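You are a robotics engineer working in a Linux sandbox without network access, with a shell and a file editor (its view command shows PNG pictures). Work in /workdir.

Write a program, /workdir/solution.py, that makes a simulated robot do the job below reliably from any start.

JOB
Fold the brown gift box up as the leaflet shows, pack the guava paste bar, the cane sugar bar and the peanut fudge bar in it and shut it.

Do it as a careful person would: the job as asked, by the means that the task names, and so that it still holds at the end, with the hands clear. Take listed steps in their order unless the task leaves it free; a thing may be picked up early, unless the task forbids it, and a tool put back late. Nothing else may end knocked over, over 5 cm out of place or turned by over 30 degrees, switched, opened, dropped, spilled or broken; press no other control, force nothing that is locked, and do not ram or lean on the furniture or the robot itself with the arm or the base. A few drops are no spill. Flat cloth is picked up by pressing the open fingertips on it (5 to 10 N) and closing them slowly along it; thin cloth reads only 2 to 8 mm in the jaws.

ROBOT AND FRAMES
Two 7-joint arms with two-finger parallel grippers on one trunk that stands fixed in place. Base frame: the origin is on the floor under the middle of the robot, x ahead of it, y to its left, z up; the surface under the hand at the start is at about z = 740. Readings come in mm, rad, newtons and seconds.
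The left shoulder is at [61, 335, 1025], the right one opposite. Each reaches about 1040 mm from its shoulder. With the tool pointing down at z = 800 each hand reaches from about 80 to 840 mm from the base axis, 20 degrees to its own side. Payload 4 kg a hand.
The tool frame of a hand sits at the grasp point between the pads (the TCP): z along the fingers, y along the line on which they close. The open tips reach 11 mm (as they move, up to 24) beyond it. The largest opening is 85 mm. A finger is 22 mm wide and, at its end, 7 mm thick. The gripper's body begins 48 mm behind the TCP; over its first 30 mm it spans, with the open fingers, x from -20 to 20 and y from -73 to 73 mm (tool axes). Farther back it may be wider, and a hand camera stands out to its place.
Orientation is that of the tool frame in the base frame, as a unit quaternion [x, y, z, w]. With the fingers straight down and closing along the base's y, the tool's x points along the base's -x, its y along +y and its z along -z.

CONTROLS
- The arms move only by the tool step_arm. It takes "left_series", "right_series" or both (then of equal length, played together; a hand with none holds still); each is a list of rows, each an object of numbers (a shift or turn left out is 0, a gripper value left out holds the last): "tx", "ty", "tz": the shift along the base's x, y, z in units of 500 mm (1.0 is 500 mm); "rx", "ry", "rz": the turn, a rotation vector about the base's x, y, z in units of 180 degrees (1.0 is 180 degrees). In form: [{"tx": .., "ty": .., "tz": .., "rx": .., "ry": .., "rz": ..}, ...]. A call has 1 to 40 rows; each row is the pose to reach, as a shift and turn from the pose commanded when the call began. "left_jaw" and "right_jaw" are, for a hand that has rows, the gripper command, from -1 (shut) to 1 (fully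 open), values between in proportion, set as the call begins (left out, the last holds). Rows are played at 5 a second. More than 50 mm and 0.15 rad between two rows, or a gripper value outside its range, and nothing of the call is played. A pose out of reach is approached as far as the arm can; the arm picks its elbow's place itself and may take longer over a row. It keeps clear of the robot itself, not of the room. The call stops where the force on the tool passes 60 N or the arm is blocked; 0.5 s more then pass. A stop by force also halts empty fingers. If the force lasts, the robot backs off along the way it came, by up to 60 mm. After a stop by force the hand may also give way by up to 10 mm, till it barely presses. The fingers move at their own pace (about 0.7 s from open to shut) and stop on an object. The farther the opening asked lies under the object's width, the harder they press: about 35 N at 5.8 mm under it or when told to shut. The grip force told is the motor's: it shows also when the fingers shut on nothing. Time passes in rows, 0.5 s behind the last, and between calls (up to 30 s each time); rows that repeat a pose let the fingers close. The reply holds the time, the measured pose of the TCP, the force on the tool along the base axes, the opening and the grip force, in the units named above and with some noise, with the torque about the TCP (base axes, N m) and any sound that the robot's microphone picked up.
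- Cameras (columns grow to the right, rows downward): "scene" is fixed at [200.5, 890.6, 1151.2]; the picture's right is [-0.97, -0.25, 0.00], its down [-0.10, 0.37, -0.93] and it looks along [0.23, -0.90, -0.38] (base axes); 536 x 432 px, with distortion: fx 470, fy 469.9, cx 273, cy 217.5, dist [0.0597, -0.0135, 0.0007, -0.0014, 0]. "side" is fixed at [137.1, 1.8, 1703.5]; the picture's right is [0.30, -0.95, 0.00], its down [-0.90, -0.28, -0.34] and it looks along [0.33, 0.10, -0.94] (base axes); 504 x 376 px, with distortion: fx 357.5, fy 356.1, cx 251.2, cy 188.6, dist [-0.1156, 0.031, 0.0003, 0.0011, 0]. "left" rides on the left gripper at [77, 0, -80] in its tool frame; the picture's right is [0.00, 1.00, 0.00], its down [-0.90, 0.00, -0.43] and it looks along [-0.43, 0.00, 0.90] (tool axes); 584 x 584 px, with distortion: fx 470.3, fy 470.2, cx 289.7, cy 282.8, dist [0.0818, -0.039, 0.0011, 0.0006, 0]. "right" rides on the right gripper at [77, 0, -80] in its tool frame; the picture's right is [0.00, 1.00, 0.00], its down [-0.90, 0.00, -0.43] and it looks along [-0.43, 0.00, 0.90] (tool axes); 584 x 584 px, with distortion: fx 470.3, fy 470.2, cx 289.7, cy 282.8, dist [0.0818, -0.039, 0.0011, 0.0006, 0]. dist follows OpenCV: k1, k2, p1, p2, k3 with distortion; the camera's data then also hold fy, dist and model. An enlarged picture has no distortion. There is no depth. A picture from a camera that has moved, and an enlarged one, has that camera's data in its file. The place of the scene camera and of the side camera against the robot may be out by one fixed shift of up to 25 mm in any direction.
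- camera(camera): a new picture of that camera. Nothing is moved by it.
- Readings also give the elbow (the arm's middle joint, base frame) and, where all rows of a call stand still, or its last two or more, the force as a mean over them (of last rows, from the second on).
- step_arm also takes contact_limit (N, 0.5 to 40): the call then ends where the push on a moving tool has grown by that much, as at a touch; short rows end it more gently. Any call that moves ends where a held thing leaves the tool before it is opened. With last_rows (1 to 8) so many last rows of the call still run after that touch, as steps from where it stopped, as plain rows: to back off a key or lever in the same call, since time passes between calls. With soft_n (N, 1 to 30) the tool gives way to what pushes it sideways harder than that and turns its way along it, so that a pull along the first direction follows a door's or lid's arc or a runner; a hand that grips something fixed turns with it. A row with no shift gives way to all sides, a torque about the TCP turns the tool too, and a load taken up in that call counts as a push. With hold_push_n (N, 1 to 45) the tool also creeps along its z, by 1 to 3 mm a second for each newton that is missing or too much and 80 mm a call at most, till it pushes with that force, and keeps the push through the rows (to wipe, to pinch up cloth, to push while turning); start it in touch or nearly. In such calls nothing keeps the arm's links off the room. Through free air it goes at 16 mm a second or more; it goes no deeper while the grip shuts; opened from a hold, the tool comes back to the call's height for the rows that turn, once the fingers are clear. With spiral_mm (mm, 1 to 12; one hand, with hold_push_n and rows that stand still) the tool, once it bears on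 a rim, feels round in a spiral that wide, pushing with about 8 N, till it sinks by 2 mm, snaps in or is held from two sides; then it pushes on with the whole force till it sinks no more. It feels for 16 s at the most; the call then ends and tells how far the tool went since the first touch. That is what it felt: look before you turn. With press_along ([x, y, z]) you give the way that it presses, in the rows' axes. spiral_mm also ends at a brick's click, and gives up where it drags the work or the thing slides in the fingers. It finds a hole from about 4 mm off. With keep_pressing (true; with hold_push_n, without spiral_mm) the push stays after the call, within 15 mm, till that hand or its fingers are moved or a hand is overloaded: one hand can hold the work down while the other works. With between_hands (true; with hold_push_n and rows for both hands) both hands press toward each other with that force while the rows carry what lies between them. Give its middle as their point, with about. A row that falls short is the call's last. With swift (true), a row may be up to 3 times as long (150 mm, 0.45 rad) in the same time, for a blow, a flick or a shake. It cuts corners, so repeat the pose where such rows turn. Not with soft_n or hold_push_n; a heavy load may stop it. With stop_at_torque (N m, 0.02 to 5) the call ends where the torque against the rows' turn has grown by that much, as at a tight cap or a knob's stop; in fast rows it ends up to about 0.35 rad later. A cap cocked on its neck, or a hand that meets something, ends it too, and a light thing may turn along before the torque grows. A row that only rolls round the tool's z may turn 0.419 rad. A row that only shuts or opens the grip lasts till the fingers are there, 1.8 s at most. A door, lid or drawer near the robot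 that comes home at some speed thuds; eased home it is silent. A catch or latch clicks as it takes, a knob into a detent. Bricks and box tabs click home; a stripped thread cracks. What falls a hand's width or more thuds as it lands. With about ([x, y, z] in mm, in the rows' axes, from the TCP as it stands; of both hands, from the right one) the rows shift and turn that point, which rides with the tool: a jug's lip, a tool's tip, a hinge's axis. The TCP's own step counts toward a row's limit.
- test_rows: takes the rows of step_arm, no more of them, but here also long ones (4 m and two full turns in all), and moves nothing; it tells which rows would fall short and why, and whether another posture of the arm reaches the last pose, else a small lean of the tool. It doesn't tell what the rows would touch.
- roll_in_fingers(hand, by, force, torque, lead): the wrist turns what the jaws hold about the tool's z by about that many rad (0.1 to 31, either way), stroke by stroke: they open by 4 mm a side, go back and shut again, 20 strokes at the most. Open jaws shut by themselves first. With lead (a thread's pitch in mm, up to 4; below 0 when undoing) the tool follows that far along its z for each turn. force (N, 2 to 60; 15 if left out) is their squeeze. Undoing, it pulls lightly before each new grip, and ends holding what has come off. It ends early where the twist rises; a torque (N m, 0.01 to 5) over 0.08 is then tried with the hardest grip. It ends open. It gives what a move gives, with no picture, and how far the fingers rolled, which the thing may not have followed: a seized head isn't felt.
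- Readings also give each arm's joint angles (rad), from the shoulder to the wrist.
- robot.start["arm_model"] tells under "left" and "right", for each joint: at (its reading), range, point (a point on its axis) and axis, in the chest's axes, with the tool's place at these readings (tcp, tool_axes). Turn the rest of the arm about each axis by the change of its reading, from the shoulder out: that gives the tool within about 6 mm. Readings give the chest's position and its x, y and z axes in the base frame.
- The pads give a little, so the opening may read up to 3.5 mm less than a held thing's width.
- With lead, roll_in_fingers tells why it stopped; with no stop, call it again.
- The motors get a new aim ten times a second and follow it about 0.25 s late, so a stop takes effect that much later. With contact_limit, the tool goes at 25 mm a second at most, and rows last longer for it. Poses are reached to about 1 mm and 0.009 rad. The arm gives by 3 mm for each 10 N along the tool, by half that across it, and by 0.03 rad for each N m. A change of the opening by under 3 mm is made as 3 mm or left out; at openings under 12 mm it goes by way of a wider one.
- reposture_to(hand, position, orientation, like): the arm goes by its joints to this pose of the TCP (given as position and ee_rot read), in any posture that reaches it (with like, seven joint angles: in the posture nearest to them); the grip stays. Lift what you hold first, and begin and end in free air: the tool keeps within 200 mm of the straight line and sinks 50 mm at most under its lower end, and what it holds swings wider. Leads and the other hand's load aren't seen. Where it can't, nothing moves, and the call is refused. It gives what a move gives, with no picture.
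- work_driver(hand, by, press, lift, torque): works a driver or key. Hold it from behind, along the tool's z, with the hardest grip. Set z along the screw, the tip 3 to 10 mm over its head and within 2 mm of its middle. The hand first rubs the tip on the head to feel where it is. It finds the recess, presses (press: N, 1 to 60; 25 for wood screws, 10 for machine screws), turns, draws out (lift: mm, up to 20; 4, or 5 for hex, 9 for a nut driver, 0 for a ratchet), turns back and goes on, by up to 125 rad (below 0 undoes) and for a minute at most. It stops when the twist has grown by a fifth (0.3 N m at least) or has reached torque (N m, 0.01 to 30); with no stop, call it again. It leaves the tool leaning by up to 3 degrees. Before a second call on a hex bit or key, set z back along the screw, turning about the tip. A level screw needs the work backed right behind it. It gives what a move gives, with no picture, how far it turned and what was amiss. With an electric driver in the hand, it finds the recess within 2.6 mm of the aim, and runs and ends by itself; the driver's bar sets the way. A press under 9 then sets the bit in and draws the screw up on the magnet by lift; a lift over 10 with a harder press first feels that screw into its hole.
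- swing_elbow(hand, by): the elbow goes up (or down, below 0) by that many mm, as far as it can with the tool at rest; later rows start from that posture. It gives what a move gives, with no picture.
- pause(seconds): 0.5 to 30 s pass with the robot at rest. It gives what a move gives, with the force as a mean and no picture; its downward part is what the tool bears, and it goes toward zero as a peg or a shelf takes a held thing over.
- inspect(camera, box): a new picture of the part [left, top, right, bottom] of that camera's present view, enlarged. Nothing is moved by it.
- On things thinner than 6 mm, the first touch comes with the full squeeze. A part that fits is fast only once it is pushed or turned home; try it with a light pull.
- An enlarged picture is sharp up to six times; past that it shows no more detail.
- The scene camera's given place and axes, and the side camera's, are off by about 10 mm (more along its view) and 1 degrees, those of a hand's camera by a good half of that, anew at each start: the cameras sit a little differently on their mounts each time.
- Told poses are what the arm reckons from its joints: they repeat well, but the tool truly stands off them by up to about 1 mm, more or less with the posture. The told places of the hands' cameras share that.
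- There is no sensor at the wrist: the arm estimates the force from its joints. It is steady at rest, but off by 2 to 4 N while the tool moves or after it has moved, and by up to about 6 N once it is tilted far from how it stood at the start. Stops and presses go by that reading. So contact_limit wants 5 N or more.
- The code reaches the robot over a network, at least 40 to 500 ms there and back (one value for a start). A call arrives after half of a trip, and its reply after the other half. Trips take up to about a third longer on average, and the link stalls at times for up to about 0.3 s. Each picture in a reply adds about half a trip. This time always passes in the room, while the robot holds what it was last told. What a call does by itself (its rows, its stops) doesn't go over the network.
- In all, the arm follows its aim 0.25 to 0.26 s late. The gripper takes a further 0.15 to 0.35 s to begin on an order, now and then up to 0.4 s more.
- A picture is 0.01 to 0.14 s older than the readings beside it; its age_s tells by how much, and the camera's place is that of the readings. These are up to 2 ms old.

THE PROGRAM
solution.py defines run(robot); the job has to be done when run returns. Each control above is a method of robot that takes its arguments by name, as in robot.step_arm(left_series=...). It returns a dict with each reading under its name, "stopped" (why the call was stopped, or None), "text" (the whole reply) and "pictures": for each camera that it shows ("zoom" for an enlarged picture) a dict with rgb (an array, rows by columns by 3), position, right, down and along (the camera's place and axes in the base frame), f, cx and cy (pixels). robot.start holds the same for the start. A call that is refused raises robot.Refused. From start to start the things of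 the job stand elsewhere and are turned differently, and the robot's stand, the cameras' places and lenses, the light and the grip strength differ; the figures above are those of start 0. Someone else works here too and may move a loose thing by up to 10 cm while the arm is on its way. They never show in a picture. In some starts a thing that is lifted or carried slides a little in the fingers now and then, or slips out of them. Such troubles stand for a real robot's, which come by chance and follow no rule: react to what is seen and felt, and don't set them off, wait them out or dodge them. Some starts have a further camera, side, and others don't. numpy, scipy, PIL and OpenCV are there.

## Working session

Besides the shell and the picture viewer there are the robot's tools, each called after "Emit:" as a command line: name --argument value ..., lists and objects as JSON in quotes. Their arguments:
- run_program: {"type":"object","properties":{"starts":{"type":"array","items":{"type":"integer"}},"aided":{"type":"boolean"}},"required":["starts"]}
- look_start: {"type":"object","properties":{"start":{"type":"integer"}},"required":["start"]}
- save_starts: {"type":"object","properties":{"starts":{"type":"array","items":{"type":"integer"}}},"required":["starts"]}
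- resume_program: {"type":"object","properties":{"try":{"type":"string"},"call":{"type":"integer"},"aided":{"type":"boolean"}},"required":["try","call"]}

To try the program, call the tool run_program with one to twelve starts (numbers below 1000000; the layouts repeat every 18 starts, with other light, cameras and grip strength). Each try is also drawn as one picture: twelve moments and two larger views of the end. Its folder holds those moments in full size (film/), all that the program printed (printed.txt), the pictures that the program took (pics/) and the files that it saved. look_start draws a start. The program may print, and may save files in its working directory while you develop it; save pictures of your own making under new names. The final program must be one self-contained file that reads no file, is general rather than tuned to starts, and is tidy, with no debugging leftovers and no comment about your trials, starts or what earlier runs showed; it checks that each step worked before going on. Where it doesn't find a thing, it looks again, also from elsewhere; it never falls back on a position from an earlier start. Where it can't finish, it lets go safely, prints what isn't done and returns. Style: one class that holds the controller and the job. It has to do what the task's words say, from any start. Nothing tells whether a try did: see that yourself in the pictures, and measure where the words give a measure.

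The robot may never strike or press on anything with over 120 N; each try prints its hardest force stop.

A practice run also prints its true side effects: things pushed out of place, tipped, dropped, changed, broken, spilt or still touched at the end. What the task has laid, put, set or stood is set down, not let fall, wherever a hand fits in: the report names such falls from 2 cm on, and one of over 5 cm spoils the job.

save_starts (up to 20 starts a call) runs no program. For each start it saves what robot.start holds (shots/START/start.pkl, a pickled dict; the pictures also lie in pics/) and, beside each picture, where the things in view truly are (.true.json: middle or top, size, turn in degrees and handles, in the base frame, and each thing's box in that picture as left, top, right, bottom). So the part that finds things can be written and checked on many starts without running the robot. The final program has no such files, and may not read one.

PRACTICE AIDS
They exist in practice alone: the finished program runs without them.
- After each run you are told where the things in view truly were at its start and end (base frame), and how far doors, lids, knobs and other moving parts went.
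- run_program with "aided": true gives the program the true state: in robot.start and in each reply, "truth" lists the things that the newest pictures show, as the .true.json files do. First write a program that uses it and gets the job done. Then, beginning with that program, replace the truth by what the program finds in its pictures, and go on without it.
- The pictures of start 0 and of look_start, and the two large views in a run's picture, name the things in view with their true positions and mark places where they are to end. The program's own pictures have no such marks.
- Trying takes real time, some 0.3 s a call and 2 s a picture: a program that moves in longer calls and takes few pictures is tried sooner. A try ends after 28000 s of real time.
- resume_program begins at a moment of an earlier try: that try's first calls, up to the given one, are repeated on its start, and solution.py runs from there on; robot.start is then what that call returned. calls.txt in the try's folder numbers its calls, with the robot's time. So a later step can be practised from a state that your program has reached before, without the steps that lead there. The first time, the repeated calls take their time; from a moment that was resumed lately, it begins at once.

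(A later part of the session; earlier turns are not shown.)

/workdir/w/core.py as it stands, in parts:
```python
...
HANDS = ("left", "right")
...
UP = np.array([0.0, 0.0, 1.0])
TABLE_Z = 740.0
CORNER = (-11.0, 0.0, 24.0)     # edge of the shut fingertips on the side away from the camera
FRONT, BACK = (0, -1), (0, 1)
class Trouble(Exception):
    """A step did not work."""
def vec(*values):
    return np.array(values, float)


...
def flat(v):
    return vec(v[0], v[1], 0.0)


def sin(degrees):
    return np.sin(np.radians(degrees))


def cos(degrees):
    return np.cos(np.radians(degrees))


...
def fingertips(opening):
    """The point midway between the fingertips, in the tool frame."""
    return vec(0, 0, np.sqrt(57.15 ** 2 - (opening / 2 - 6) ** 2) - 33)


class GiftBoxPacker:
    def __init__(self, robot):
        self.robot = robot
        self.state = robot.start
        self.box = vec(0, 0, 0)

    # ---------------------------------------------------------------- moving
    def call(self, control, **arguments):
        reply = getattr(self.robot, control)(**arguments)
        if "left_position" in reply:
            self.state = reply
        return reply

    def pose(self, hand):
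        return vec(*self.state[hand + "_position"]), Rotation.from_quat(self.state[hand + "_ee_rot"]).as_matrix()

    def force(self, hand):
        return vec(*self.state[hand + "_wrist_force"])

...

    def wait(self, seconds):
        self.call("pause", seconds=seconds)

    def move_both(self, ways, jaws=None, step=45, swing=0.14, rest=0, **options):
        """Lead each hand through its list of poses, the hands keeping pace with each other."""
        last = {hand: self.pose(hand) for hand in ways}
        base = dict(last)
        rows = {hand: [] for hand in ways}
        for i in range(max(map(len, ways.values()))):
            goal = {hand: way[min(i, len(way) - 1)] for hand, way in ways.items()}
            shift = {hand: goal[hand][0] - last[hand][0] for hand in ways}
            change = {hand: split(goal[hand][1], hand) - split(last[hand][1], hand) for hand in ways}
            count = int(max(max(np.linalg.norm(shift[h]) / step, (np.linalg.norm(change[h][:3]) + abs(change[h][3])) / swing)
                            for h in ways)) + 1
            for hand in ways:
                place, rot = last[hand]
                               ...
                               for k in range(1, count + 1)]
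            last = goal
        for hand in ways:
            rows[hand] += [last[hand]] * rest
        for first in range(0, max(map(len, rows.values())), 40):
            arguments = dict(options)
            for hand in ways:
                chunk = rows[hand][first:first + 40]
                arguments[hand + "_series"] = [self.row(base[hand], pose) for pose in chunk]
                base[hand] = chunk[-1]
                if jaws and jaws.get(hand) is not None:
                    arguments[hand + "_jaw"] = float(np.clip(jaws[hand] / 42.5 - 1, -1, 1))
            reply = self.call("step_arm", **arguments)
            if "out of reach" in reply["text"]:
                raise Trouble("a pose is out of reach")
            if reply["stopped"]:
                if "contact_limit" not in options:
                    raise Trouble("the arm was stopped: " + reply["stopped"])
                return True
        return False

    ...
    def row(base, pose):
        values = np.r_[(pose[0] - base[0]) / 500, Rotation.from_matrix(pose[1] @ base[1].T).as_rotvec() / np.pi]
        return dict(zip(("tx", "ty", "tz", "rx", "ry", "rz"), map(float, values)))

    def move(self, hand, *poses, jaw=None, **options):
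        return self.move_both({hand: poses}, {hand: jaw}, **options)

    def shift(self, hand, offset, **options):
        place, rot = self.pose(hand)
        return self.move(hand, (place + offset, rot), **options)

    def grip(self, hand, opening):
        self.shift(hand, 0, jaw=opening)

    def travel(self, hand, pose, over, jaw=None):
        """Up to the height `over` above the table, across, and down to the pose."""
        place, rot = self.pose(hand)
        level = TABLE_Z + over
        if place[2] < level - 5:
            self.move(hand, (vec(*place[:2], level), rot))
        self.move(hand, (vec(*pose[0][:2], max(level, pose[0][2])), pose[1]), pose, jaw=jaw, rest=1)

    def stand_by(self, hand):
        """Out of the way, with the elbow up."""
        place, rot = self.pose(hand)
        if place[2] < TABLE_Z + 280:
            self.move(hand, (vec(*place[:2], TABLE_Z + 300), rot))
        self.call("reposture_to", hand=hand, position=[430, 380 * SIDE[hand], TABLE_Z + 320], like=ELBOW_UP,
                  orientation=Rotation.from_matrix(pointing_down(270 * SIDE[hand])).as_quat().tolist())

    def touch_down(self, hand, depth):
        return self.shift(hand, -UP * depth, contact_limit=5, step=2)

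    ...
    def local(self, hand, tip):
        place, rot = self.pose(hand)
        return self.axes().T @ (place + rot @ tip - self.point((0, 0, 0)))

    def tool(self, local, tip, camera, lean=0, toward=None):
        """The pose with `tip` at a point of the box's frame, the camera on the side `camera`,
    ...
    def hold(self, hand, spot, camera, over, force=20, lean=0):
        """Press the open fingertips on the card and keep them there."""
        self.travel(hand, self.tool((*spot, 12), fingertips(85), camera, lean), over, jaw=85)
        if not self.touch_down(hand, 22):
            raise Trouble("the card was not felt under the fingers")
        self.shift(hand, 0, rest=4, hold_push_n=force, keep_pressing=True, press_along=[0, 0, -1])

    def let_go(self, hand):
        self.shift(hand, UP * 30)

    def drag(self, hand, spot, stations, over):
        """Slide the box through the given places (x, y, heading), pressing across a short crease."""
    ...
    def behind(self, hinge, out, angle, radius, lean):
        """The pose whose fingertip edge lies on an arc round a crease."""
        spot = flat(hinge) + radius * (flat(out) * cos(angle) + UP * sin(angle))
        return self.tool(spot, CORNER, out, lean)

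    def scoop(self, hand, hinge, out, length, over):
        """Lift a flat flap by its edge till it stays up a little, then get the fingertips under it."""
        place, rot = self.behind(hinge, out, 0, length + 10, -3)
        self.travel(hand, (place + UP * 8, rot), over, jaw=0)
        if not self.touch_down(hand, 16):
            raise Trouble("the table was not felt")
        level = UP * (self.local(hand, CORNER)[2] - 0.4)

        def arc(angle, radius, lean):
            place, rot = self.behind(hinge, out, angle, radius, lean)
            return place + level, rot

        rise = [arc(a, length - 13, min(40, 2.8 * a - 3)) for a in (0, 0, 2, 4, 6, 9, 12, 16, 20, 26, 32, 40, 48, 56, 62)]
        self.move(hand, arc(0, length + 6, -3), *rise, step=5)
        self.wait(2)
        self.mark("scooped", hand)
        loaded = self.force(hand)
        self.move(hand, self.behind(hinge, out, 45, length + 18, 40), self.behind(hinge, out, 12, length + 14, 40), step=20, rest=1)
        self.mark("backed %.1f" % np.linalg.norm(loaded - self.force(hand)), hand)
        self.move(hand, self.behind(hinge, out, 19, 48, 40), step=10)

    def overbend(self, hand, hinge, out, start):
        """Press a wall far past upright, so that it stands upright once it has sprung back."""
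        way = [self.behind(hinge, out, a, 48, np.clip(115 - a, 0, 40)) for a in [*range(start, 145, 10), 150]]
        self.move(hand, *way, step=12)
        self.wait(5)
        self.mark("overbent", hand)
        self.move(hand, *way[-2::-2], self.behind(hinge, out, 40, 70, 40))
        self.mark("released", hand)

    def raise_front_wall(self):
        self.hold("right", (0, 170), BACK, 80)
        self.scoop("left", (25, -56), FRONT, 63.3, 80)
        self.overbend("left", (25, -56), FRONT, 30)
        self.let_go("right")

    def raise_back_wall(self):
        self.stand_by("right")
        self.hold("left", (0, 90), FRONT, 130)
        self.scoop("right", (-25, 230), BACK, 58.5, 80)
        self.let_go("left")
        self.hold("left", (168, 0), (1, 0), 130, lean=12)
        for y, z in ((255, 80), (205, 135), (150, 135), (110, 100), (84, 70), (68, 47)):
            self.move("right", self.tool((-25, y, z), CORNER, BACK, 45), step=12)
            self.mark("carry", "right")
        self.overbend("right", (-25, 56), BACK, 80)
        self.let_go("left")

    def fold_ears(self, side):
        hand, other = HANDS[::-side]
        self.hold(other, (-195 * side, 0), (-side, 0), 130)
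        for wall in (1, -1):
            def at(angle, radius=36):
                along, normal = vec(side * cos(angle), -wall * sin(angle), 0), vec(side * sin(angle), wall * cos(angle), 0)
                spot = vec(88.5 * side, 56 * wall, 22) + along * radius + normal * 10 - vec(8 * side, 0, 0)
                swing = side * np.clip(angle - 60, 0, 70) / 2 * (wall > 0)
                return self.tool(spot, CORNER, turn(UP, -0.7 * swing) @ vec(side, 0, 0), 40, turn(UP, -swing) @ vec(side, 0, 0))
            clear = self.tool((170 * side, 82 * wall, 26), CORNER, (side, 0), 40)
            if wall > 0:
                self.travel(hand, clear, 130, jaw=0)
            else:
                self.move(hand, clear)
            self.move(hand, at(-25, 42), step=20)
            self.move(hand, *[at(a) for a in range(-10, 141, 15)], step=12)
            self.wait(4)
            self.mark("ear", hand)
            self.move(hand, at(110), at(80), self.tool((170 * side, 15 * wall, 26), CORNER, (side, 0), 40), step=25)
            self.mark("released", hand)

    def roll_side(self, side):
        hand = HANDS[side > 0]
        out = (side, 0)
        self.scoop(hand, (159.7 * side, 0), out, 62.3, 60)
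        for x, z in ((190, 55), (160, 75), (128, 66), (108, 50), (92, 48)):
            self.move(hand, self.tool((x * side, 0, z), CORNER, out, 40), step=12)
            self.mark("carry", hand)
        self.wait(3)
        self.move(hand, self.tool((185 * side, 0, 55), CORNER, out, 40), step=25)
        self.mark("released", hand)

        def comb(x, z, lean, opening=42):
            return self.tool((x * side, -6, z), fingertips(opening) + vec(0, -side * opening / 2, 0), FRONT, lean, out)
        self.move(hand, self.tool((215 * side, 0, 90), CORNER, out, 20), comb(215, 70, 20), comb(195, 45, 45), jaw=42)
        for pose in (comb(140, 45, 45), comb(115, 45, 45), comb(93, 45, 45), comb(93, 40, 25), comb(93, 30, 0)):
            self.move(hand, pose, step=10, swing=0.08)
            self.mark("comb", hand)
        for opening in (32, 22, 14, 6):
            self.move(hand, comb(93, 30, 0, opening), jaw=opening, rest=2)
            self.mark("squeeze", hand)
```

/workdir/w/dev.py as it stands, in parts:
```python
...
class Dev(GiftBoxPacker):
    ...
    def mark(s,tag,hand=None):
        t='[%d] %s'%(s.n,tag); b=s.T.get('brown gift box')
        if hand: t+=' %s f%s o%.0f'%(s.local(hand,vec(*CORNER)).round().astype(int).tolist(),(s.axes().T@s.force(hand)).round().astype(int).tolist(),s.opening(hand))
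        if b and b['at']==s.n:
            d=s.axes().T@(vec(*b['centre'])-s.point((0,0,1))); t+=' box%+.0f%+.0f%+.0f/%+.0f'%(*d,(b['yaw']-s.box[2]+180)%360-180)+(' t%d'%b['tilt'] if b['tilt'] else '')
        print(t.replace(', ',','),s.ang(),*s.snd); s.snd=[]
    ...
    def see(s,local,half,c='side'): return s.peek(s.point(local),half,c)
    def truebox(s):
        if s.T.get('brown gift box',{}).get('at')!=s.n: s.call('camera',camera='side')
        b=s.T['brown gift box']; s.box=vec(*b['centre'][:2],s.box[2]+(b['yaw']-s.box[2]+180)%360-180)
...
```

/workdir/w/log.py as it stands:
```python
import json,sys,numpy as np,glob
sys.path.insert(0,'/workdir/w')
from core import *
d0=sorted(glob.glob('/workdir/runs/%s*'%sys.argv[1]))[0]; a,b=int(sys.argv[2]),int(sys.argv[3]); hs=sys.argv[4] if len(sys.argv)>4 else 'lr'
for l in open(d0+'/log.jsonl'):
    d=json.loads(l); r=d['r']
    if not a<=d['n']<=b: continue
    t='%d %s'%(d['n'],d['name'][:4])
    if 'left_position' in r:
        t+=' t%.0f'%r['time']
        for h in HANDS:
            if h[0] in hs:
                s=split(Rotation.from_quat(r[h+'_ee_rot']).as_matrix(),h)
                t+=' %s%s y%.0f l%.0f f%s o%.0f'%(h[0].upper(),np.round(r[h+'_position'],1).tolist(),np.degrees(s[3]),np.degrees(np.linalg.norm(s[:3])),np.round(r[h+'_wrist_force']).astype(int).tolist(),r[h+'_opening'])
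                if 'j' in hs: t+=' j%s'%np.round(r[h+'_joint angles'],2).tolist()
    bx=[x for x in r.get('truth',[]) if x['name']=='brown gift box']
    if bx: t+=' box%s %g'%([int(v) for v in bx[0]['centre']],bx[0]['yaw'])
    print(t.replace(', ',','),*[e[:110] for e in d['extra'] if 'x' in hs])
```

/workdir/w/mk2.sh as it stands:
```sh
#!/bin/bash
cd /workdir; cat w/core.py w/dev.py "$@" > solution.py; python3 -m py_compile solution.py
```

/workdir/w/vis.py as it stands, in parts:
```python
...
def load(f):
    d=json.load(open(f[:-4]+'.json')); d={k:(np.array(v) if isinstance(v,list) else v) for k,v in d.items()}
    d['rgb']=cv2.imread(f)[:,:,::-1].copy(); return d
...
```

Emit:
run_program --starts '[12]' --aided true

```text
start 12: the program ran to its end; ended at 126 s after 42 calls; force stops 0; side effects: none; picture: runs/018_start12/film.png
truly, at the start (base frame, mm): brown gift box middle [348.0, 34.0, 741.0], turned -86.0 degrees; guava paste bar middle [618.0, 421.0, 748.0], turned 15.0 degrees; brown gift box inside top [352.0, 35.0, 742.0], turned -86.0 degrees; cane sugar bar middle [454.0, 324.0, 748.0], turned 163.0 degrees; peanut fudge bar middle [565.0, -152.0, 748.0], turned 93.0 degrees; brown gift box right back ear middle [443.0, -72.0, 741.0], turned to 0.0 degrees (shut 90.0, open 0.0); brown gift box back wall middle [436.0, 41.0, 741.0], turned to -0.0 degrees (shut 90.0, open 0.0); brown gift box right lid wing middle [532.0, -58.0, 741.0], turned to 0.0 degrees (shut 90.0, open 0.0); brown gift box lid middle [523.0, 48.0, 741.0], turned to -0.0 degrees (shut 90.0, open 0.0); brown gift box right outer wall middle [358.0, -88.0, 741.0], turned to -0.0 degrees (shut 90.0, open 0.0); brown gift box right wall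 top middle [360.0, -123.0, 741.0], turned to 0.0 degrees (shut 90.0, open 0.0); brown gift box right inner wall middle [363.0, -156.0, 741.0], turned to 0.0 degrees (shut 90.0, open 0.0); brown gift box tuck flap middle [606.0, 54.0, 741.0], turned to -0.0 degrees (shut 90.0, open 0.0); brown gift box left back ear middle [426.0, 154.0, 741.0], turned to 0.0 degrees (shut 90.0, open 0.0); brown gift box left lid wing middle [515.0, 154.0, 741.0], turned to 0.0 degrees (shut 90.0, open 0.0); brown gift box right front ear middle [271.0, -85.0, 741.0], turned to -0.0 degrees (shut 90.0, open 0.0)
truly, at the end (base frame, mm): brown gift box middle [413.0, 46.0, 745.0], turned -165.0 degrees; guava paste bar middle [618.0, 421.0, 748.0], turned 15.0 degrees; brown gift box inside top [414.0, 42.0, 746.0], turned -165.0 degrees; cane sugar bar middle [541.0, 489.0, 748.0], turned 90.0 degrees; peanut fudge bar middle [620.0, -470.0, 748.0], turned -90.0 degrees; brown gift box lid middle [458.0, -123.0, 741.0], turned to -0.0 degrees (shut 90.0, open 0.0); brown gift box back wall middle [436.0, -39.0, 741.0], turned to 4.2 degrees (shut 90.0, open 0.0); brown gift box front wall middle [395.0, 113.0, 778.0], turned to 59.9 degrees (shut 90.0, open 0.0); brown gift box right lid wing middle [355.0, -151.0, 742.0], turned to 1.2 degrees (shut 90.0, open 0.0); brown gift box right back ear middle [326.0, -66.0, 742.0], turned to 1.3 degrees (shut 90.0, open 0.0); brown gift box left lid wing middle [561.0, -96.0, 741.0], turned to 1.1 degrees (shut 90.0, open 0.0); brown gift box tuck flap middle [480.0, -204.0, 742.0], turned to 1.1 degrees (shut 90.0, open 0.0); brown gift box left back ear middle [545.0, -8.0, 741.0], turned to 0.6 degrees (shut 90.0, open 0.0); brown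 gift box right front ear middle [286.0, 84.0, 776.0], turned to 0.0 degrees (shut 90.0, open 0.0); brown gift box left front ear middle [505.0, 142.0, 776.0], turned to 0.0 degrees (shut 90.0, open 0.0); brown gift box right outer wall middle [294.0, 14.0, 745.0], turned to 0.1 degrees (shut 90.0, open 0.0)
truly, parts that move: brown gift box right back ear turns from 90 (shut) to 0 (open) degrees: 0 at the start, 0 to 1.3 on the way, 1.3 at the end; brown gift box back wall turns from 90 (shut) to 0 (open) degrees: -0 at the start, -0 to 6.7 on the way, 4.2 at the end; brown gift box right lid wing turns from 90 (shut) to 0 (open) degrees: 0 at the start, 0 to 1.2 on the way, 1.2 at the end; brown gift box lid turns from 90 (shut) to 0 (open) degrees: -0 at the start, -0 to -0 on the way, -0 at the end; brown gift box right outer wall turns from 90 (shut) to 0 (open) degrees: -0 at the start, -0 to 0.2 on the way, 0.1 at the end; brown gift box right wall top turns from 90 (shut) to 0 (open) degrees: 0 at the start, 0 to 0 on the way, 0 at the end; brown gift box right inner wall turns from 90 (shut) to 0 (open) degrees: 0 at the start, 0 to 0 on the way, 0 at the end; brown gift box tuck flap turns from 90 (shut) to 0 (open) degrees: -0 at the start, -0 to 1.1 on the way, 1.1 at the end
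4.7 [-0.145, 0.161, -0.005, 1.635, -0.002, 1.346, -1.433]
17.6 [-0.134, 0.157, 0.005, 1.641, -0.002, 1.34, -1.429]
peanut fudge bar 39.2 1.4
cane sugar bar 40.0 17.2
[348.  34. -86.]
[27] dragged box+9+1+0/+12 
[ 406.   79. -168.]
[36] scooped [24,-88,51] f[2,-20,26] o0 box-1+6+0/+1 fw=52
[37] backed 28.2 [26,-121,14] f[1,7,17] o0 box-0+4+0/+1 fw=25
[40] overbent [26,-19,20] f[1,-12,3] o0 box+0+34+7/+3 t7 bw=7 fw=108
[41] released [24,-103,46] f[1,3,-1] o0 box+0+34+4/+3 t4 bw=4 fw=60
TROUBLE 42 the arm was stopped: stopped in row 1 (right hand): the held thing left the tool; the commanded pose is now the measured one
```

```bash
cd /workdir; python3 w/log.py 018 24 42 lr; python3 - <<'EOF'
import json
for l in open('/workdir/runs/018_start12/log.jsonl'):
    d=json.loads(l)
    if d['n'] in(26,32,34,35,36,37,39,42): print(d['n'],d['extra'],d['r'].get('right_gripper_force'),d['r'].get('right_opening'))
EOF
```

```text
24 step t80 L[430.3,380.5,1058.8] y270 l0 f[0,0,0] o70 R[341.7,121.6,753.1] y-86 l0 f[0,0,2] o85 box[348,34,741] -86
25 step t81 L[430.2,380.5,1058.9] y270 l0 f[0,0,0] o70 R[341.7,121.7,752.9] y-86 l0 f[-2,-2,10] o86 box[348,34,741] -86
26 step t88 L[430.0,380.6,1059.0] y270 l0 f[0,0,0] o70 R[501.4,83.3,751.8] y-180 l0 f[-6,2,11] o87 box[406,80,741] -168
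27 step t88 L[430.3,380.6,1058.7] y270 l0 f[0,0,0] o70 R[503.1,79.6,774.6] y-180 l0 f[-1,2,-1] o85 box[406,79,741] -168
28 insp box[406,79,741] -168
29 step t90 L[430.3,380.5,1058.8] y270 l0 f[0,0,0] o70 R[502.6,80.2,820.4] y-180 l0 f[0,2,-1] o85 box[406,79,741] -168
30 step t93 L[430.3,380.6,1058.8] y270 l0 f[0,-1,0] o70 R[442.0,-87.2,762.8] y-258 l0 f[-1,1,0] o85 box[406,79,741] -168
31 step t95 L[430.3,380.6,1058.8] y270 l0 f[0,-1,0] o70 R[441.7,-87.3,753.0] y-258 l0 f[0,0,1] o85 box[406,79,741] -168
32 step t96 L[429.9,380.5,1058.9] y270 l0 f[0,-1,0] o70 R[442.1,-87.2,752.5] y-258 l0 f[-5,-3,20] o86 box[406,79,741] -168
33 step t100 L[352.6,209.7,773.1] y282 l3 f[-1,0,3] o0 R[442.0,-86.8,752.4] y-258 l0 f[-4,-3,19] o86 box[406,79,741] -168
34 step t102 L[352.4,209.3,764.6] y282 l3 f[-1,0,2] o0 R[442.1,-86.8,752.4] y-258 l0 f[-4,-3,19] o86 box[406,79,741] -168
35 step t108 L[358.9,183.4,802.1] y282 l40 f[-6,20,26] o0 R[445.3,-92.0,752.2] y-258 l0 f[0,-9,20] o86 box[407,73,741] -167
36 paus t110 L[358.9,183.2,802.1] y282 l41 f[-6,19,26] o0 R[445.3,-92.0,752.2] y-258 l0 f[-1,-9,20] o86 box[408,73,741] -167
37 step t112 L[350.8,215.6,765.3] y281 l40 f[1,-7,17] o0 R[445.3,-90.2,752.0] y-258 l0 f[-1,-7,20] o86 box[407,75,741] -167
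38 step t113 L[354.9,201.4,765.5] y283 l39 f[-2,4,11] o0 R[445.3,-90.1,752.0] y-258 l0 f[-1,-7,20] o86 box[407,75,741] -167
39 step t117 L[374.4,103.4,784.0] y283 l1 f[-4,13,3] o0 R[446.8,-87.6,750.9] y-258 l1 f[2,-3,19] o88 box[413,46,747] -165
40 paus t122 L[374.8,102.4,784.1] y282 l1 f[-4,11,3] o0 R[446.8,-87.7,750.8] y-258 l1 f[2,-3,19] o88 box[413,46,748] -165
41 step t125 L[356.4,198.1,797.1] y282 l41 f[0,-3,-1] o0 R[446.8,-87.7,750.8] y-258 l1 f[2,-3,19] o88 box[413,46,745] -165
42 step t126 L[356.4,197.6,796.7] y282 l41 f[0,-3,-2] o0 R[441.8,-87.3,770.2] y-258 l0 f[0,2,-2] o85 box[413,46,745] -165
26 [] 2.0 87.2
32 [] 0.1 85.6
34 ["stopped in row 7 (left hand): the force on the tool changed by as much as was asked; the commanded pose now lies on the row's line, as far along as the tool got"] 0.8 85.6
35 [] 0.9 86.0
36 [] 1.4 86.0
37 [] 1.0 86.0
39 [] 3.3 87.6
42 ['stopped in row 1 (right hand): the held thing left the tool; the commanded pose is now the measured one'] 0.1 85.2
```

View /workdir/runs/018_start12/film.png

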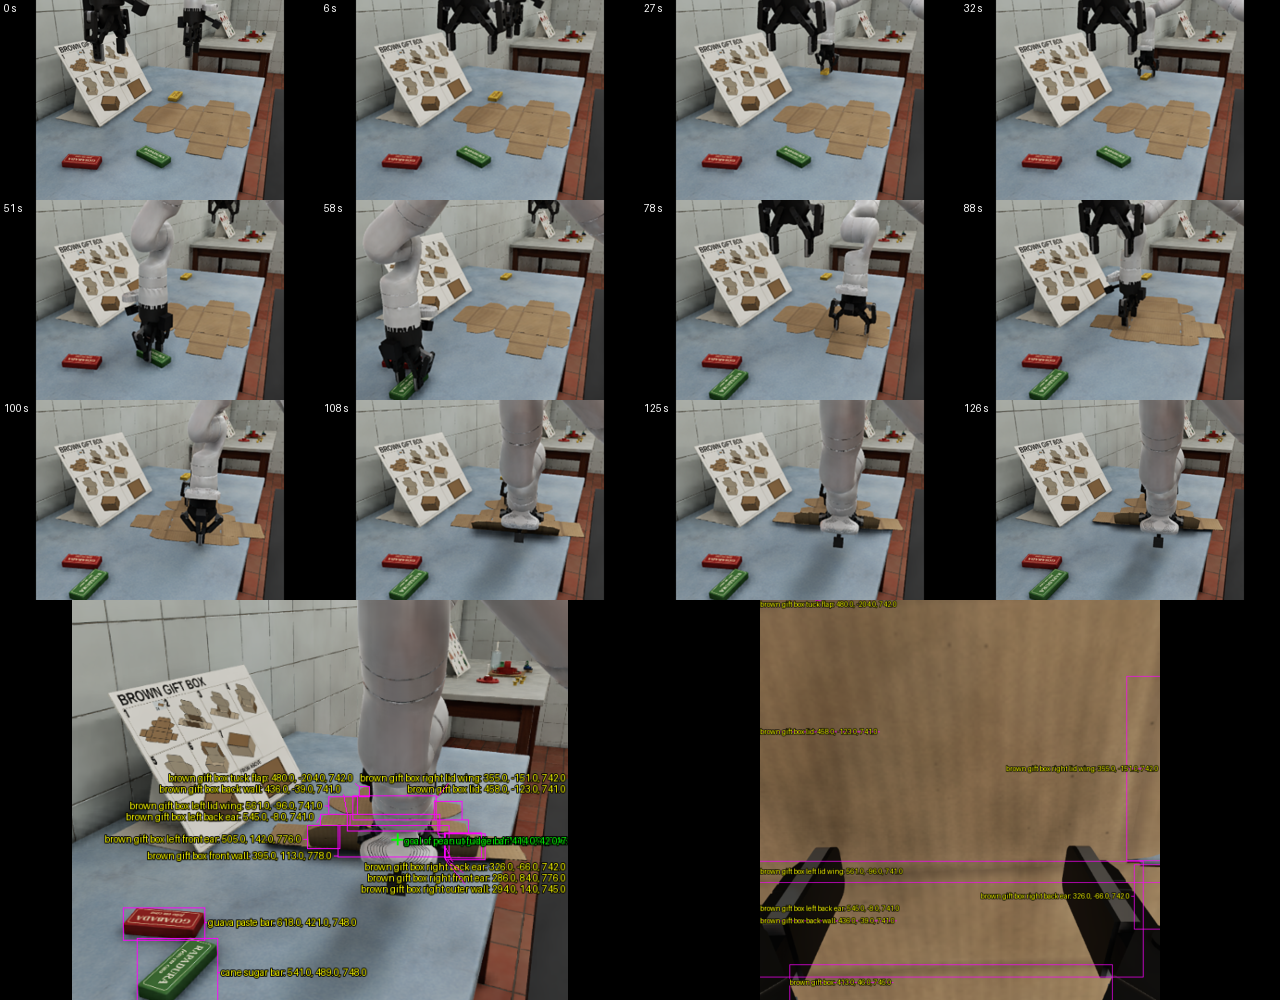

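```bash
cd /workdir
python3 - <<'EOF'
p='/workdir/w/core.py'; s=open(p).read()
s=s.replace('''        self.box = vec(0, 0, 0)
''','''        self.aim = {hand: self.pose(hand) for hand in HANDS}
        self.box = vec(0, 0, 0)
''')
s=s.replace('''        last = {hand: self.pose(hand) for hand in ways}
        base = dict(last)
''','''        last = dict(self.aim)
''')
s=s.replace('''self.row(base[hand], pose) for pose in chunk]
                base[hand] = chunk[-1]''','''self.row(self.aim[hand], pose) for pose in chunk]
                self.aim[hand] = chunk[-1]''')
s=s.replace('''            if "out of reach" in reply["text"]:
                raise Trouble("a pose is out of reach")
            if reply["stopped"]:
                if "contact_limit" not in options:''','''            short = "out of reach" in reply["text"]
            if short or reply["stopped"]:
                self.settle(*ways)
            if short:
                raise Trouble("a pose is out of reach")
            if reply["stopped"]:
                if "contact_limit" not in options and "left the tool" not in reply["stopped"]:''')
s=s.replace('''    def wait(self, seconds):''','''    def settle(self, *hands):
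        """Take the measured pose as the commanded one, which holds while the hand bears no load."""
        for hand in hands:
            self.aim[hand] = self.pose(hand)

    def wait(self, seconds):''')
s=s.replace('''    def shift(self, hand, offset, **options):
        place, rot = self.pose(hand)''','''    def shift(self, hand, offset, **options):
        place, rot = self.aim[hand]''')
s=s.replace('''        place, rot = self.pose(hand)
        level = TABLE_Z + over''','''        place, rot = self.aim[hand]
        level = TABLE_Z + over''')
s=s.replace('''        place, rot = self.pose(hand)
        if place[2] < TABLE_Z + 280:''','''        place, rot = self.aim[hand]
        if place[2] < TABLE_Z + 280:''')
s=s.replace('''.as_quat().tolist())
''','''.as_quat().tolist())
        self.settle(hand)
''')
s=s.replace('''        self.shift(hand, UP * 30)
''','''        if self.shift(hand, UP * 30, jaw=85):
            self.shift(hand, UP * 20)
        self.settle(hand)
''')
a=s.index("    def scoop"); b=s.index("    def overbend")
s=s[:a]+'''    def scoop(self, hand, hinge, out, length, top, over):
        """Lift a flat flap by its edge till it stays up a little, then get the fingertips under it."""
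        place, rot = self.behind(hinge, out, 0, length + 10, -3)
        self.travel(hand, (place + UP * 8, rot), over, jaw=0)
        if not self.touch_down(hand, 16):
            raise Trouble("the table was not felt")
        level = UP * (self.local(hand, CORNER)[2] - 0.4)

        def arc(angle, radius, lean):
            place, rot = self.behind(hinge, out, angle, radius, lean)
            return place + level, rot

        rise = [arc(a, length - 4 - 9 * cos(a) ** 2, min(40, 2.8 * a - 3)) for a in (0, 0, 2, 4, 6, 9, 12, 16, *range(20, top + 1, 5))]
        self.move(hand, arc(0, length + 6, -3), *rise, step=6)
        self.wait(2)
        self.mark("scooped", hand)
        loaded = self.force(hand)
        self.move(hand, arc(top - 5, length + 12, 40), arc(40, length + 18, 40), arc(14, length + 12, 40), step=25, rest=1)
        self.mark("backed %.1f" % np.linalg.norm(loaded - self.force(hand)), hand)
        self.settle(hand)
        self.move(hand, arc(21, 50, 40), step=10)

'''+s[b:]
s=s.replace('FRONT, 63.3, 80)','FRONT, 63.3, 75, 80)').replace('BACK, 58.5, 80)','BACK, 58.5, 70, 80)').replace('out, 62.3, 60)','out, 62.3, 75, 60)')
s=s.replace("self.behind(hinge, out, a, 48, np.clip","self.behind(hinge, out, a, 50, np.clip")
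open(p,'w').write(s)
EOF
cat > w/f2.py <<'EOF'
def run(robot):
    s=Dev(robot)
    try:
        s.box=vec(0,0,-180); s.truebox(); print(s.box)
        s.drag('right',(-88,0),[vec(415,80,-182)],80); s.mark('dragged'); s.truebox(); print(s.box)
        s.see((0,-100,0),50)
        s.raise_front_wall(); s.truebox(); s.see((0,175,60),50)
        s.raise_back_wall(); s.stand_by('left'); s.stand_by('right'); s.call('camera',camera='side'); s.mark('walls'); s.truebox()
        s.drag('right',(157,0),[vec(480,0,-85)],130); s.mark('dragged'); s.truebox()
    except Trouble as e: print('TROUBLE',s.n,e)
EOF
w/mk2.sh w/f2.py
```

```text
(no output)
```

Emit:
resume_program --try "018_start12" --call 27 --aided true

```text
start 12: the program ran to its end; ended at 228 s after 61 calls; force stops 0; side effects: none; picture: runs/019_start12/film.png
truly, at the start (base frame, mm): brown gift box middle [348.0, 34.0, 741.0], turned -86.0 degrees; guava paste bar middle [618.0, 421.0, 748.0], turned 15.0 degrees; brown gift box inside top [352.0, 35.0, 742.0], turned -86.0 degrees; cane sugar bar middle [454.0, 324.0, 748.0], turned 163.0 degrees; peanut fudge bar middle [565.0, -152.0, 748.0], turned 93.0 degrees; brown gift box right back ear middle [443.0, -72.0, 741.0], turned to 0.0 degrees (shut 90.0, open 0.0); brown gift box back wall middle [436.0, 41.0, 741.0], turned to -0.0 degrees (shut 90.0, open 0.0); brown gift box right lid wing middle [532.0, -58.0, 741.0], turned to 0.0 degrees (shut 90.0, open 0.0); brown gift box lid middle [523.0, 48.0, 741.0], turned to -0.0 degrees (shut 90.0, open 0.0); brown gift box right outer wall middle [358.0, -88.0, 741.0], turned to -0.0 degrees (shut 90.0, open 0.0); brown gift box right wall top middle [360.0, -123.0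, 741.0], turned to 0.0 degrees (shut 90.0, open 0.0); brown gift box right inner wall middle [363.0, -156.0, 741.0], turned to 0.0 degrees (shut 90.0, open 0.0); brown gift box tuck flap middle [606.0, 54.0, 741.0], turned to -0.0 degrees (shut 90.0, open 0.0); brown gift box left back ear middle [426.0, 154.0, 741.0], turned to 0.0 degrees (shut 90.0, open 0.0); brown gift box left lid wing middle [515.0, 154.0, 741.0], turned to 0.0 degrees (shut 90.0, open 0.0); brown gift box right front ear middle [271.0, -85.0, 741.0], turned to -0.0 degrees (shut 90.0, open 0.0)
truly, at the end (base frame, mm): brown gift box middle [480.0, -2.0, 742.0], turned -96.0 degrees; guava paste bar middle [618.0, 421.0, 748.0], turned 15.0 degrees; brown gift box inside top [484.0, -2.0, 743.0], turned -96.0 degrees; cane sugar bar middle [541.0, 489.0, 748.0], turned 90.0 degrees; peanut fudge bar middle [620.0, -470.0, 748.0], turned -90.0 degrees; brown gift box right wall top middle [463.0, -158.0, 742.0], turned to -0.0 degrees (shut 90.0, open 0.0); brown gift box right outer wall middle [467.0, -124.0, 742.0], turned to 0.0 degrees (shut 90.0, open 0.0); brown gift box right inner wall middle [459.0, -192.0, 742.0], turned to 0.0 degrees (shut 90.0, open 0.0); brown gift box right back ear middle [554.0, -124.0, 741.0], turned to -0.0 degrees (shut 90.0, open 0.0); brown gift box right front ear middle [409.0, -108.0, 773.0], turned to -1.3 degrees (shut 90.0, open 0.0); brown gift box right lid wing middle [640.0, -127.0, 761.0], turned to 0.1 degrees (shut 90.0, open 0.0); brown gift box back wall middle [568.0, -12.0, 741.0], turned to 1.1 degrees (shut 90.0, open 0.0); brown gift box front wall middle [422.0, 5.0, 775.0], turned to 84.4 degrees (shut 90.0, open 0.0); brown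 gift box lid middle [650.0, -21.0, 761.0], turned to 21.0 degrees (shut 90.0, open 0.0); brown gift box tuck flap middle [712.0, -28.0, 807.0], turned to 47.4 degrees (shut 90.0, open 0.0); brown gift box left back ear middle [579.0, 101.0, 741.0], turned to 0.1 degrees (shut 90.0, open 0.0)
truly, parts that move: brown gift box right back ear turns from 90 (shut) to 0 (open) degrees: 0 at the start, 0 to 0.1 on the way, -0 at the end; brown gift box back wall turns from 90 (shut) to 0 (open) degrees: -0 at the start, -0 to 18.5 on the way, 1.1 at the end; brown gift box right lid wing turns from 90 (shut) to 0 (open) degrees: 0 at the start, 0 to 0.1 on the way, 0.1 at the end; brown gift box lid turns from 90 (shut) to 0 (open) degrees: -0 at the start, -0 to 41.5 on the way, 21 at the end; brown gift box right outer wall turns from 90 (shut) to 0 (open) degrees: -0 at the start, -0.1 to -0 on the way, 0 at the end; brown gift box right wall top turns from 90 (shut) to 0 (open) degrees: 0 at the start, -0.2 to 0 on the way, -0 at the end; brown gift box right inner wall turns from 90 (shut) to 0 (open) degrees: 0 at the start, 0 to 0.2 on the way, 0 at the end; brown gift box tuck flap turns from 90 (shut) to 0 (open) degrees: -0 at the start, -0 to 98.5 on the way, 47.4 at the end
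[ 406.   79. -168.]
[6] dragged box+2-2+0/+4 
[ 413.   82. -178.]
[16] scooped [24,-73,60] f[1,-6,13] o0 box-1+6+0/+0 fw=68
[17] backed 16.6 [25,-129,18] f[0,4,-1] o0 box-1+3+0/+1 fw=35
[20] overbent [25,-15,25] f[1,-5,3] o0 box-1+3+0/+1 fw=148 lfe=-15 rfe=-15
[21] released [25,-111,44] f[1,2,-2] o0 box-1+3+0/+1 fw=86
[34] scooped [-29,251,54] f[-2,6,8] o0 box-0-4+0/+0 fw=86 tf=64
[35] backed 11.6 [-25,299,17] f[-1,-3,1] o0 box-1-1+0/+0 fw=86 tf=32
[42] carry [-26,255,80] f[1,-2,-2] o0 box-1-1+0/+0 bw=9 fw=86 lid=7 tf=36
[43] carry [-26,205,136] f[1,1,-1] o0 box-1-1+0/+0 bw=18 fw=86 lid=18 tf=54
[44] carry [-26,151,135] f[1,2,0] o0 box-1-1+0/+0 bw=11 fw=86 lid=42 tf=83
[45] carry [-25,110,100] f[1,1,0] o0 box-1-1+0/+0 bw=3 lid=24 tf=62
[46] carry [-26,84,70] f[0,-1,2] o0 box-1-1+0/+0 bw=3 lid=24 tf=62
[47] carry [-27,69,47] f[0,3,4] o0 box-1-1+0/+0 lid=23 tf=98
[49] overbent [-26,12,25] f[1,1,0] o0 box-1-1+0/+0 bw=2 fw=86
[50] released [-25,110,44] f[0,-2,0] o0 box-1-1+0/+0 lid=9 tf=45
[56] walls box-1+0+1/+0 t1 fw=86 lid=17 tf=46
[61] dragged box+2-0+1/-11 t1 fw=84 lid=21 tf=47
```

```bash
cd /workdir
python3 - <<'EOF'
p='/workdir/w/core.py'; s=open(p).read()
a=s.index("    def scoop"); b=s.index("    def fold_ears")
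s=s[:a]+'''    def scoop(self, hand, hinge, out, length, top, over):
        """Push on the edge of a flat flap and lead it up till its crease keeps it off the table."""
        place, rot = self.behind(hinge, out, 0, length + 10, -3)
        self.travel(hand, (place + UP * 8, rot), over, jaw=0)
        if not self.touch_down(hand, 16):
            raise Trouble("the table was not felt")
        level = UP * (self.local(hand, CORNER)[2] - 0.4)

        def arc(angle, radius):
            place, rot = self.behind(hinge, out, angle, radius, min(40, 2.8 * angle - 3, 110 - angle))
            return place + level, rot

        rise = [arc(a, length - 4 - 9 * cos(a) ** 2) for a in (0, 0, 2, 4, 6, 9, 12, 16, *range(20, top + 1, 5))]
        self.move(hand, arc(0, length + 6), *rise, step=6)
        self.wait(2)
        self.mark("scooped", hand)
        loaded = self.force(hand)
        self.move(hand, arc(top - 5, length + 12), arc(50, length + 20), arc(25, length + 24), step=25, rest=1)
        self.mark("backed %.1f" % np.linalg.norm(loaded - self.force(hand)), hand)
        self.settle(hand)

    def swing_up(self, hand, pivot, out, reach, camera, top, last_lean, pull):
        """Pinch a scooped flap, whose crease lies `reach` from the pivot, and lead that crease round the pivot."""
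        def arc(angle, lean, radius=reach, depth=32):
            crease = flat(pivot) + UP + radius * (flat(out) * cos(angle) + UP * sin(angle))
            return self.tool(crease, fingertips(0) + vec(0, 0, depth), camera, lean, out)

        self.move(hand, self.behind(pivot, out, 18, reach + 120, 10), arc(0, 20, reach + 110, 85), arc(0, 46, depth=80), jaw=34)
        self.move(hand, arc(0, 46), step=15)
        self.grip(hand, 0)
        self.mark("pinched", hand)
        way = [arc(top * part, 46 + (last_lean - 46) * part ** 2, reach + pull * min(1, 4 * part)) for part in np.linspace(0, 1, 13)[1:]]
        self.move(hand, *way, step=14)
        self.wait(4)
        self.mark("swung", hand)
        self.move(hand, arc(0.8 * top, last_lean + 8), arc(0.58 * top, last_lean + 20), step=20)
        self.grip(hand, 34)
        self.move(hand, arc(0.58 * top, last_lean + 20, depth=85), step=25)
        self.settle(hand)
        self.mark("freed", hand)

    def overbend(self, hand, hinge, out, start):
        """Press a wall far past upright, so that it stands upright once it has sprung back."""
        way = [self.behind(hinge, out, a, 50, np.clip(115 - a, 0, 42)) for a in [*range(start, 145, 10), 149]]
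        self.move(hand, *way, step=12)
        self.wait(5)
        self.mark("overbent", hand)
        self.move(hand, *way[-2:3:-2], self.behind(hinge, out, 40, 75, 40))
        self.mark("released", hand)

    def raise_front_wall(self):
        self.hold("right", (0, 170), BACK, 80)
        self.scoop("left", (25, -56), FRONT, 63.3, 75, 80)
        self.move("left", self.behind((25, -56), FRONT, 14, 75, 40))
        self.overbend("left", (25, -56), FRONT, 20)
        self.let_go("right")

    def raise_back_wall(self):
        self.stand_by("right")
        self.hold("left", (0, -8), FRONT, 130, force=25, lean=20)
        self.scoop("right", (0, 230), BACK, 58.5, 90, 80)
        self.swing_up("right", (0, 56), BACK, 174, (-1, 0), 108, 10, 4)
        self.let_go("left")
        self.hold("left", (168, 0), (1, 0), 130, lean=12)
        self.move("right", self.tool((-25, 290, 200), CORNER, BACK, 20), self.tool((-25, 230, 19), CORNER, BACK, 42))
        self.move("right", self.tool((-25, 115, 19), CORNER, BACK, 42), step=15)
        self.mark("behind", "right")
        self.overbend("right", (-25, 56), BACK, 25)
        self.let_go("left")

'''+s[b:]
a=s.index("        self.scoop(hand, (159.7"); b=s.index("        def comb")
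s=s[:a]+'''        self.scoop(hand, (159.7 * side, 0), out, 62.3, 90, 60)
        self.swing_up(hand, (91 * side, 0), out, 66.5, FRONT, 92, -15, 0)

'''+s[b:]
s=s.replace("self.move(hand, self.tool((215 * side, 0, 90), CORNER, out, 20), comb(215, 70, 20), comb(195, 45, 45), jaw=42)","self.move(hand, comb(215, 130, 20), comb(200, 45, 45), jaw=42)")
open(p,'w').write(s)
EOF
cat > w/f2.py <<'EOF'
def run(robot):
    s=Dev(robot)
    try:
        s.box=vec(0,0,-180); s.truebox(); print(s.box); s.see((0,175,60),50)
        s.raise_back_wall(); s.stand_by('left'); s.stand_by('right'); s.call('camera',camera='side'); s.mark('walls'); s.truebox()
        s.drag('right',(157,0),[vec(480,0,-80)],130); s.mark('dragged'); s.truebox()
    except Trouble as e: print('TROUBLE',s.n,e)
EOF
w/mk2.sh w/f2.py; sed -n '45,52p' runs/019_start12/calls.txt | cut -c1-150
```

```text
45 121.6 s step_arm
46 125.3 s step_arm
47 130.9 s pause
48 133.5 s step_arm
49 134.2 s step_arm
50 134.3 s camera
51 134.3 s inspect
52 136.1 s step_arm
```

Emit:
resume_program --try "019_start12" --call 49 --aided true

```text
start 12: the program ran to its end; ended at 253 s after 44 calls; force stops 0; side effects: none; picture: runs/020_start12/film.png
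truly, at the start (base frame, mm): brown gift box middle [348.0, 34.0, 741.0], turned -86.0 degrees; guava paste bar middle [618.0, 421.0, 748.0], turned 15.0 degrees; brown gift box inside top [352.0, 35.0, 742.0], turned -86.0 degrees; cane sugar bar middle [454.0, 324.0, 748.0], turned 163.0 degrees; peanut fudge bar middle [565.0, -152.0, 748.0], turned 93.0 degrees; brown gift box right back ear middle [443.0, -72.0, 741.0], turned to 0.0 degrees (shut 90.0, open 0.0); brown gift box back wall middle [436.0, 41.0, 741.0], turned to -0.0 degrees (shut 90.0, open 0.0); brown gift box right lid wing middle [532.0, -58.0, 741.0], turned to 0.0 degrees (shut 90.0, open 0.0); brown gift box lid middle [523.0, 48.0, 741.0], turned to -0.0 degrees (shut 90.0, open 0.0); brown gift box right outer wall middle [358.0, -88.0, 741.0], turned to -0.0 degrees (shut 90.0, open 0.0); brown gift box right wall top middle [360.0, -123.0, 741.0], turned to 0.0 degrees (shut 90.0, open 0.0); brown gift box right inner wall middle [363.0, -156.0, 741.0], turned to 0.0 degrees (shut 90.0, open 0.0); brown gift box tuck flap middle [606.0, 54.0, 741.0], turned to -0.0 degrees (shut 90.0, open 0.0); brown gift box left back ear middle [426.0, 154.0, 741.0], turned to 0.0 degrees (shut 90.0, open 0.0); brown gift box left lid wing middle [515.0, 154.0, 741.0], turned to 0.0 degrees (shut 90.0, open 0.0); brown gift box right front ear middle [271.0, -85.0, 741.0], turned to -0.0 degrees (shut 90.0, open 0.0)
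truly, at the end (base frame, mm): brown gift box middle [485.0, 176.0, 741.0], turned 130.0 degrees; guava paste bar middle [618.0, 421.0, 748.0], turned 15.0 degrees; brown gift box inside top [482.0, 173.0, 742.0], turned 130.0 degrees; cane sugar bar middle [541.0, 489.0, 748.0], turned 90.0 degrees; peanut fudge bar middle [620.0, -470.0, 748.0], turned -90.0 degrees; brown gift box left back ear middle [507.0, 47.0, 770.0], turned to -0.7 degrees (shut 90.0, open 0.0); brown gift box left inner wall middle [607.0, 29.0, 742.0], turned to 0.5 degrees (shut 90.0, open 0.0); brown gift box left lid wing middle [502.0, 51.0, 858.0], turned to 0.1 degrees (shut 90.0, open 0.0); brown gift box left wall top middle [586.0, 55.0, 741.0], turned to 0.5 degrees (shut 90.0, open 0.0); brown gift box left outer wall middle [564.0, 81.0, 741.0], turned to 0.1 degrees (shut 90.0, open 0.0); brown gift box tuck flap middle [442.0, 140.0, 940.0], turned to 0.4 degrees (shut 90.0, open 0.0); brown gift box right lid wing middle [364.0, 213.0, 858.0], turned to -4.5 degrees (shut 90.0, open 0.0); brown gift box left front ear middle [603.0, 127.0, 771.0], turned to -1.3 degrees (shut 90.0, open 0.0); brown gift box back wall middle [435.0, 134.0, 772.0], turned to 73.1 degrees (shut 90.0, open 0.0); brown gift box right front ear middle [458.0, 301.0, 771.0], turned to -1.3 degrees (shut 90.0, open 0.0); brown gift box lid middle [433.0, 133.0, 857.0], turned to 24.7 degrees (shut 90.0, open 0.0)
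truly, parts that move: brown gift box right back ear turns from 90 (shut) to 0 (open) degrees: 0 at the start, -10.5 to 0.4 on the way, -0.7 at the end; brown gift box back wall turns from 90 (shut) to 0 (open) degrees: -0 at the start, -0 to 145.6 on the way, 73.1 at the end; brown gift box right lid wing turns from 90 (shut) to 0 (open) degrees: 0 at the start, -4.5 to 0.5 on the way, -4.5 at the end; brown gift box lid turns from 90 (shut) to 0 (open) degrees: -0 at the start, -0 to 53.5 on the way, 24.7 at the end; brown gift box right outer wall turns from 90 (shut) to 0 (open) degrees: -0 at the start, -0 to 0.6 on the way, 0.6 at the end; brown gift box right wall top turns from 90 (shut) to 0 (open) degrees: 0 at the start, -0.2 to 0.1 on the way, 0.1 at the end; brown gift box right inner wall turns from 90 (shut) to 0 (open) degrees: 0 at the start, 0 to 0.3 on the way, 0.3 at the end; brown gift box tuck flap turns from 90 (shut) to 0 (open) degrees: -0 at the start, -29.6 to 82.5 on the way, 0.4 at the end
[ 413.   80. -177.]
[12] scooped [-2,231,59] f[0,3,11] o0 box-1-6+0/-1 fw=86 tf=82
[13] backed 12.1 [0,305,34] f[0,-3,0] o0 box-1-6+0/-1 fw=86 tf=44
[16] pinched [11,251,25] f[0,-5,3] o2 box-1-6+0/-1 fw=86 tf=42
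[18] swung [9,6,203] f[-4,1,1] o2 box-1-4+0/-1 bw=104 fw=86 lid=6 tf=-30
[21] freed [11,179,230] f[0,-2,-1] o34 box-1-4+0/-1 bw=51 fw=86 lid=6 tf=-3
[30] behind [-25,115,18] f[1,-1,0] o34 box-1-4+0/-1 bw=50 lid=6 tf=-3
[32] overbent [-25,13,27] f[0,2,3] o34 box-1-5+0/+0 bw=146 fw=86 lbe=-10 lid=6 rbe=-10 rlw=-2
[33] released [-25,113,48] f[0,-3,1] o34 box-1-5+0/+0 bw=119 lid=7
[39] walls box+2-27+0/-14 bw=83 fw=86 lid=7 rlw=-2 tf=-3
[44] dragged box-172+35+0/-150 bw=73 lid=25 rlw=-4
```

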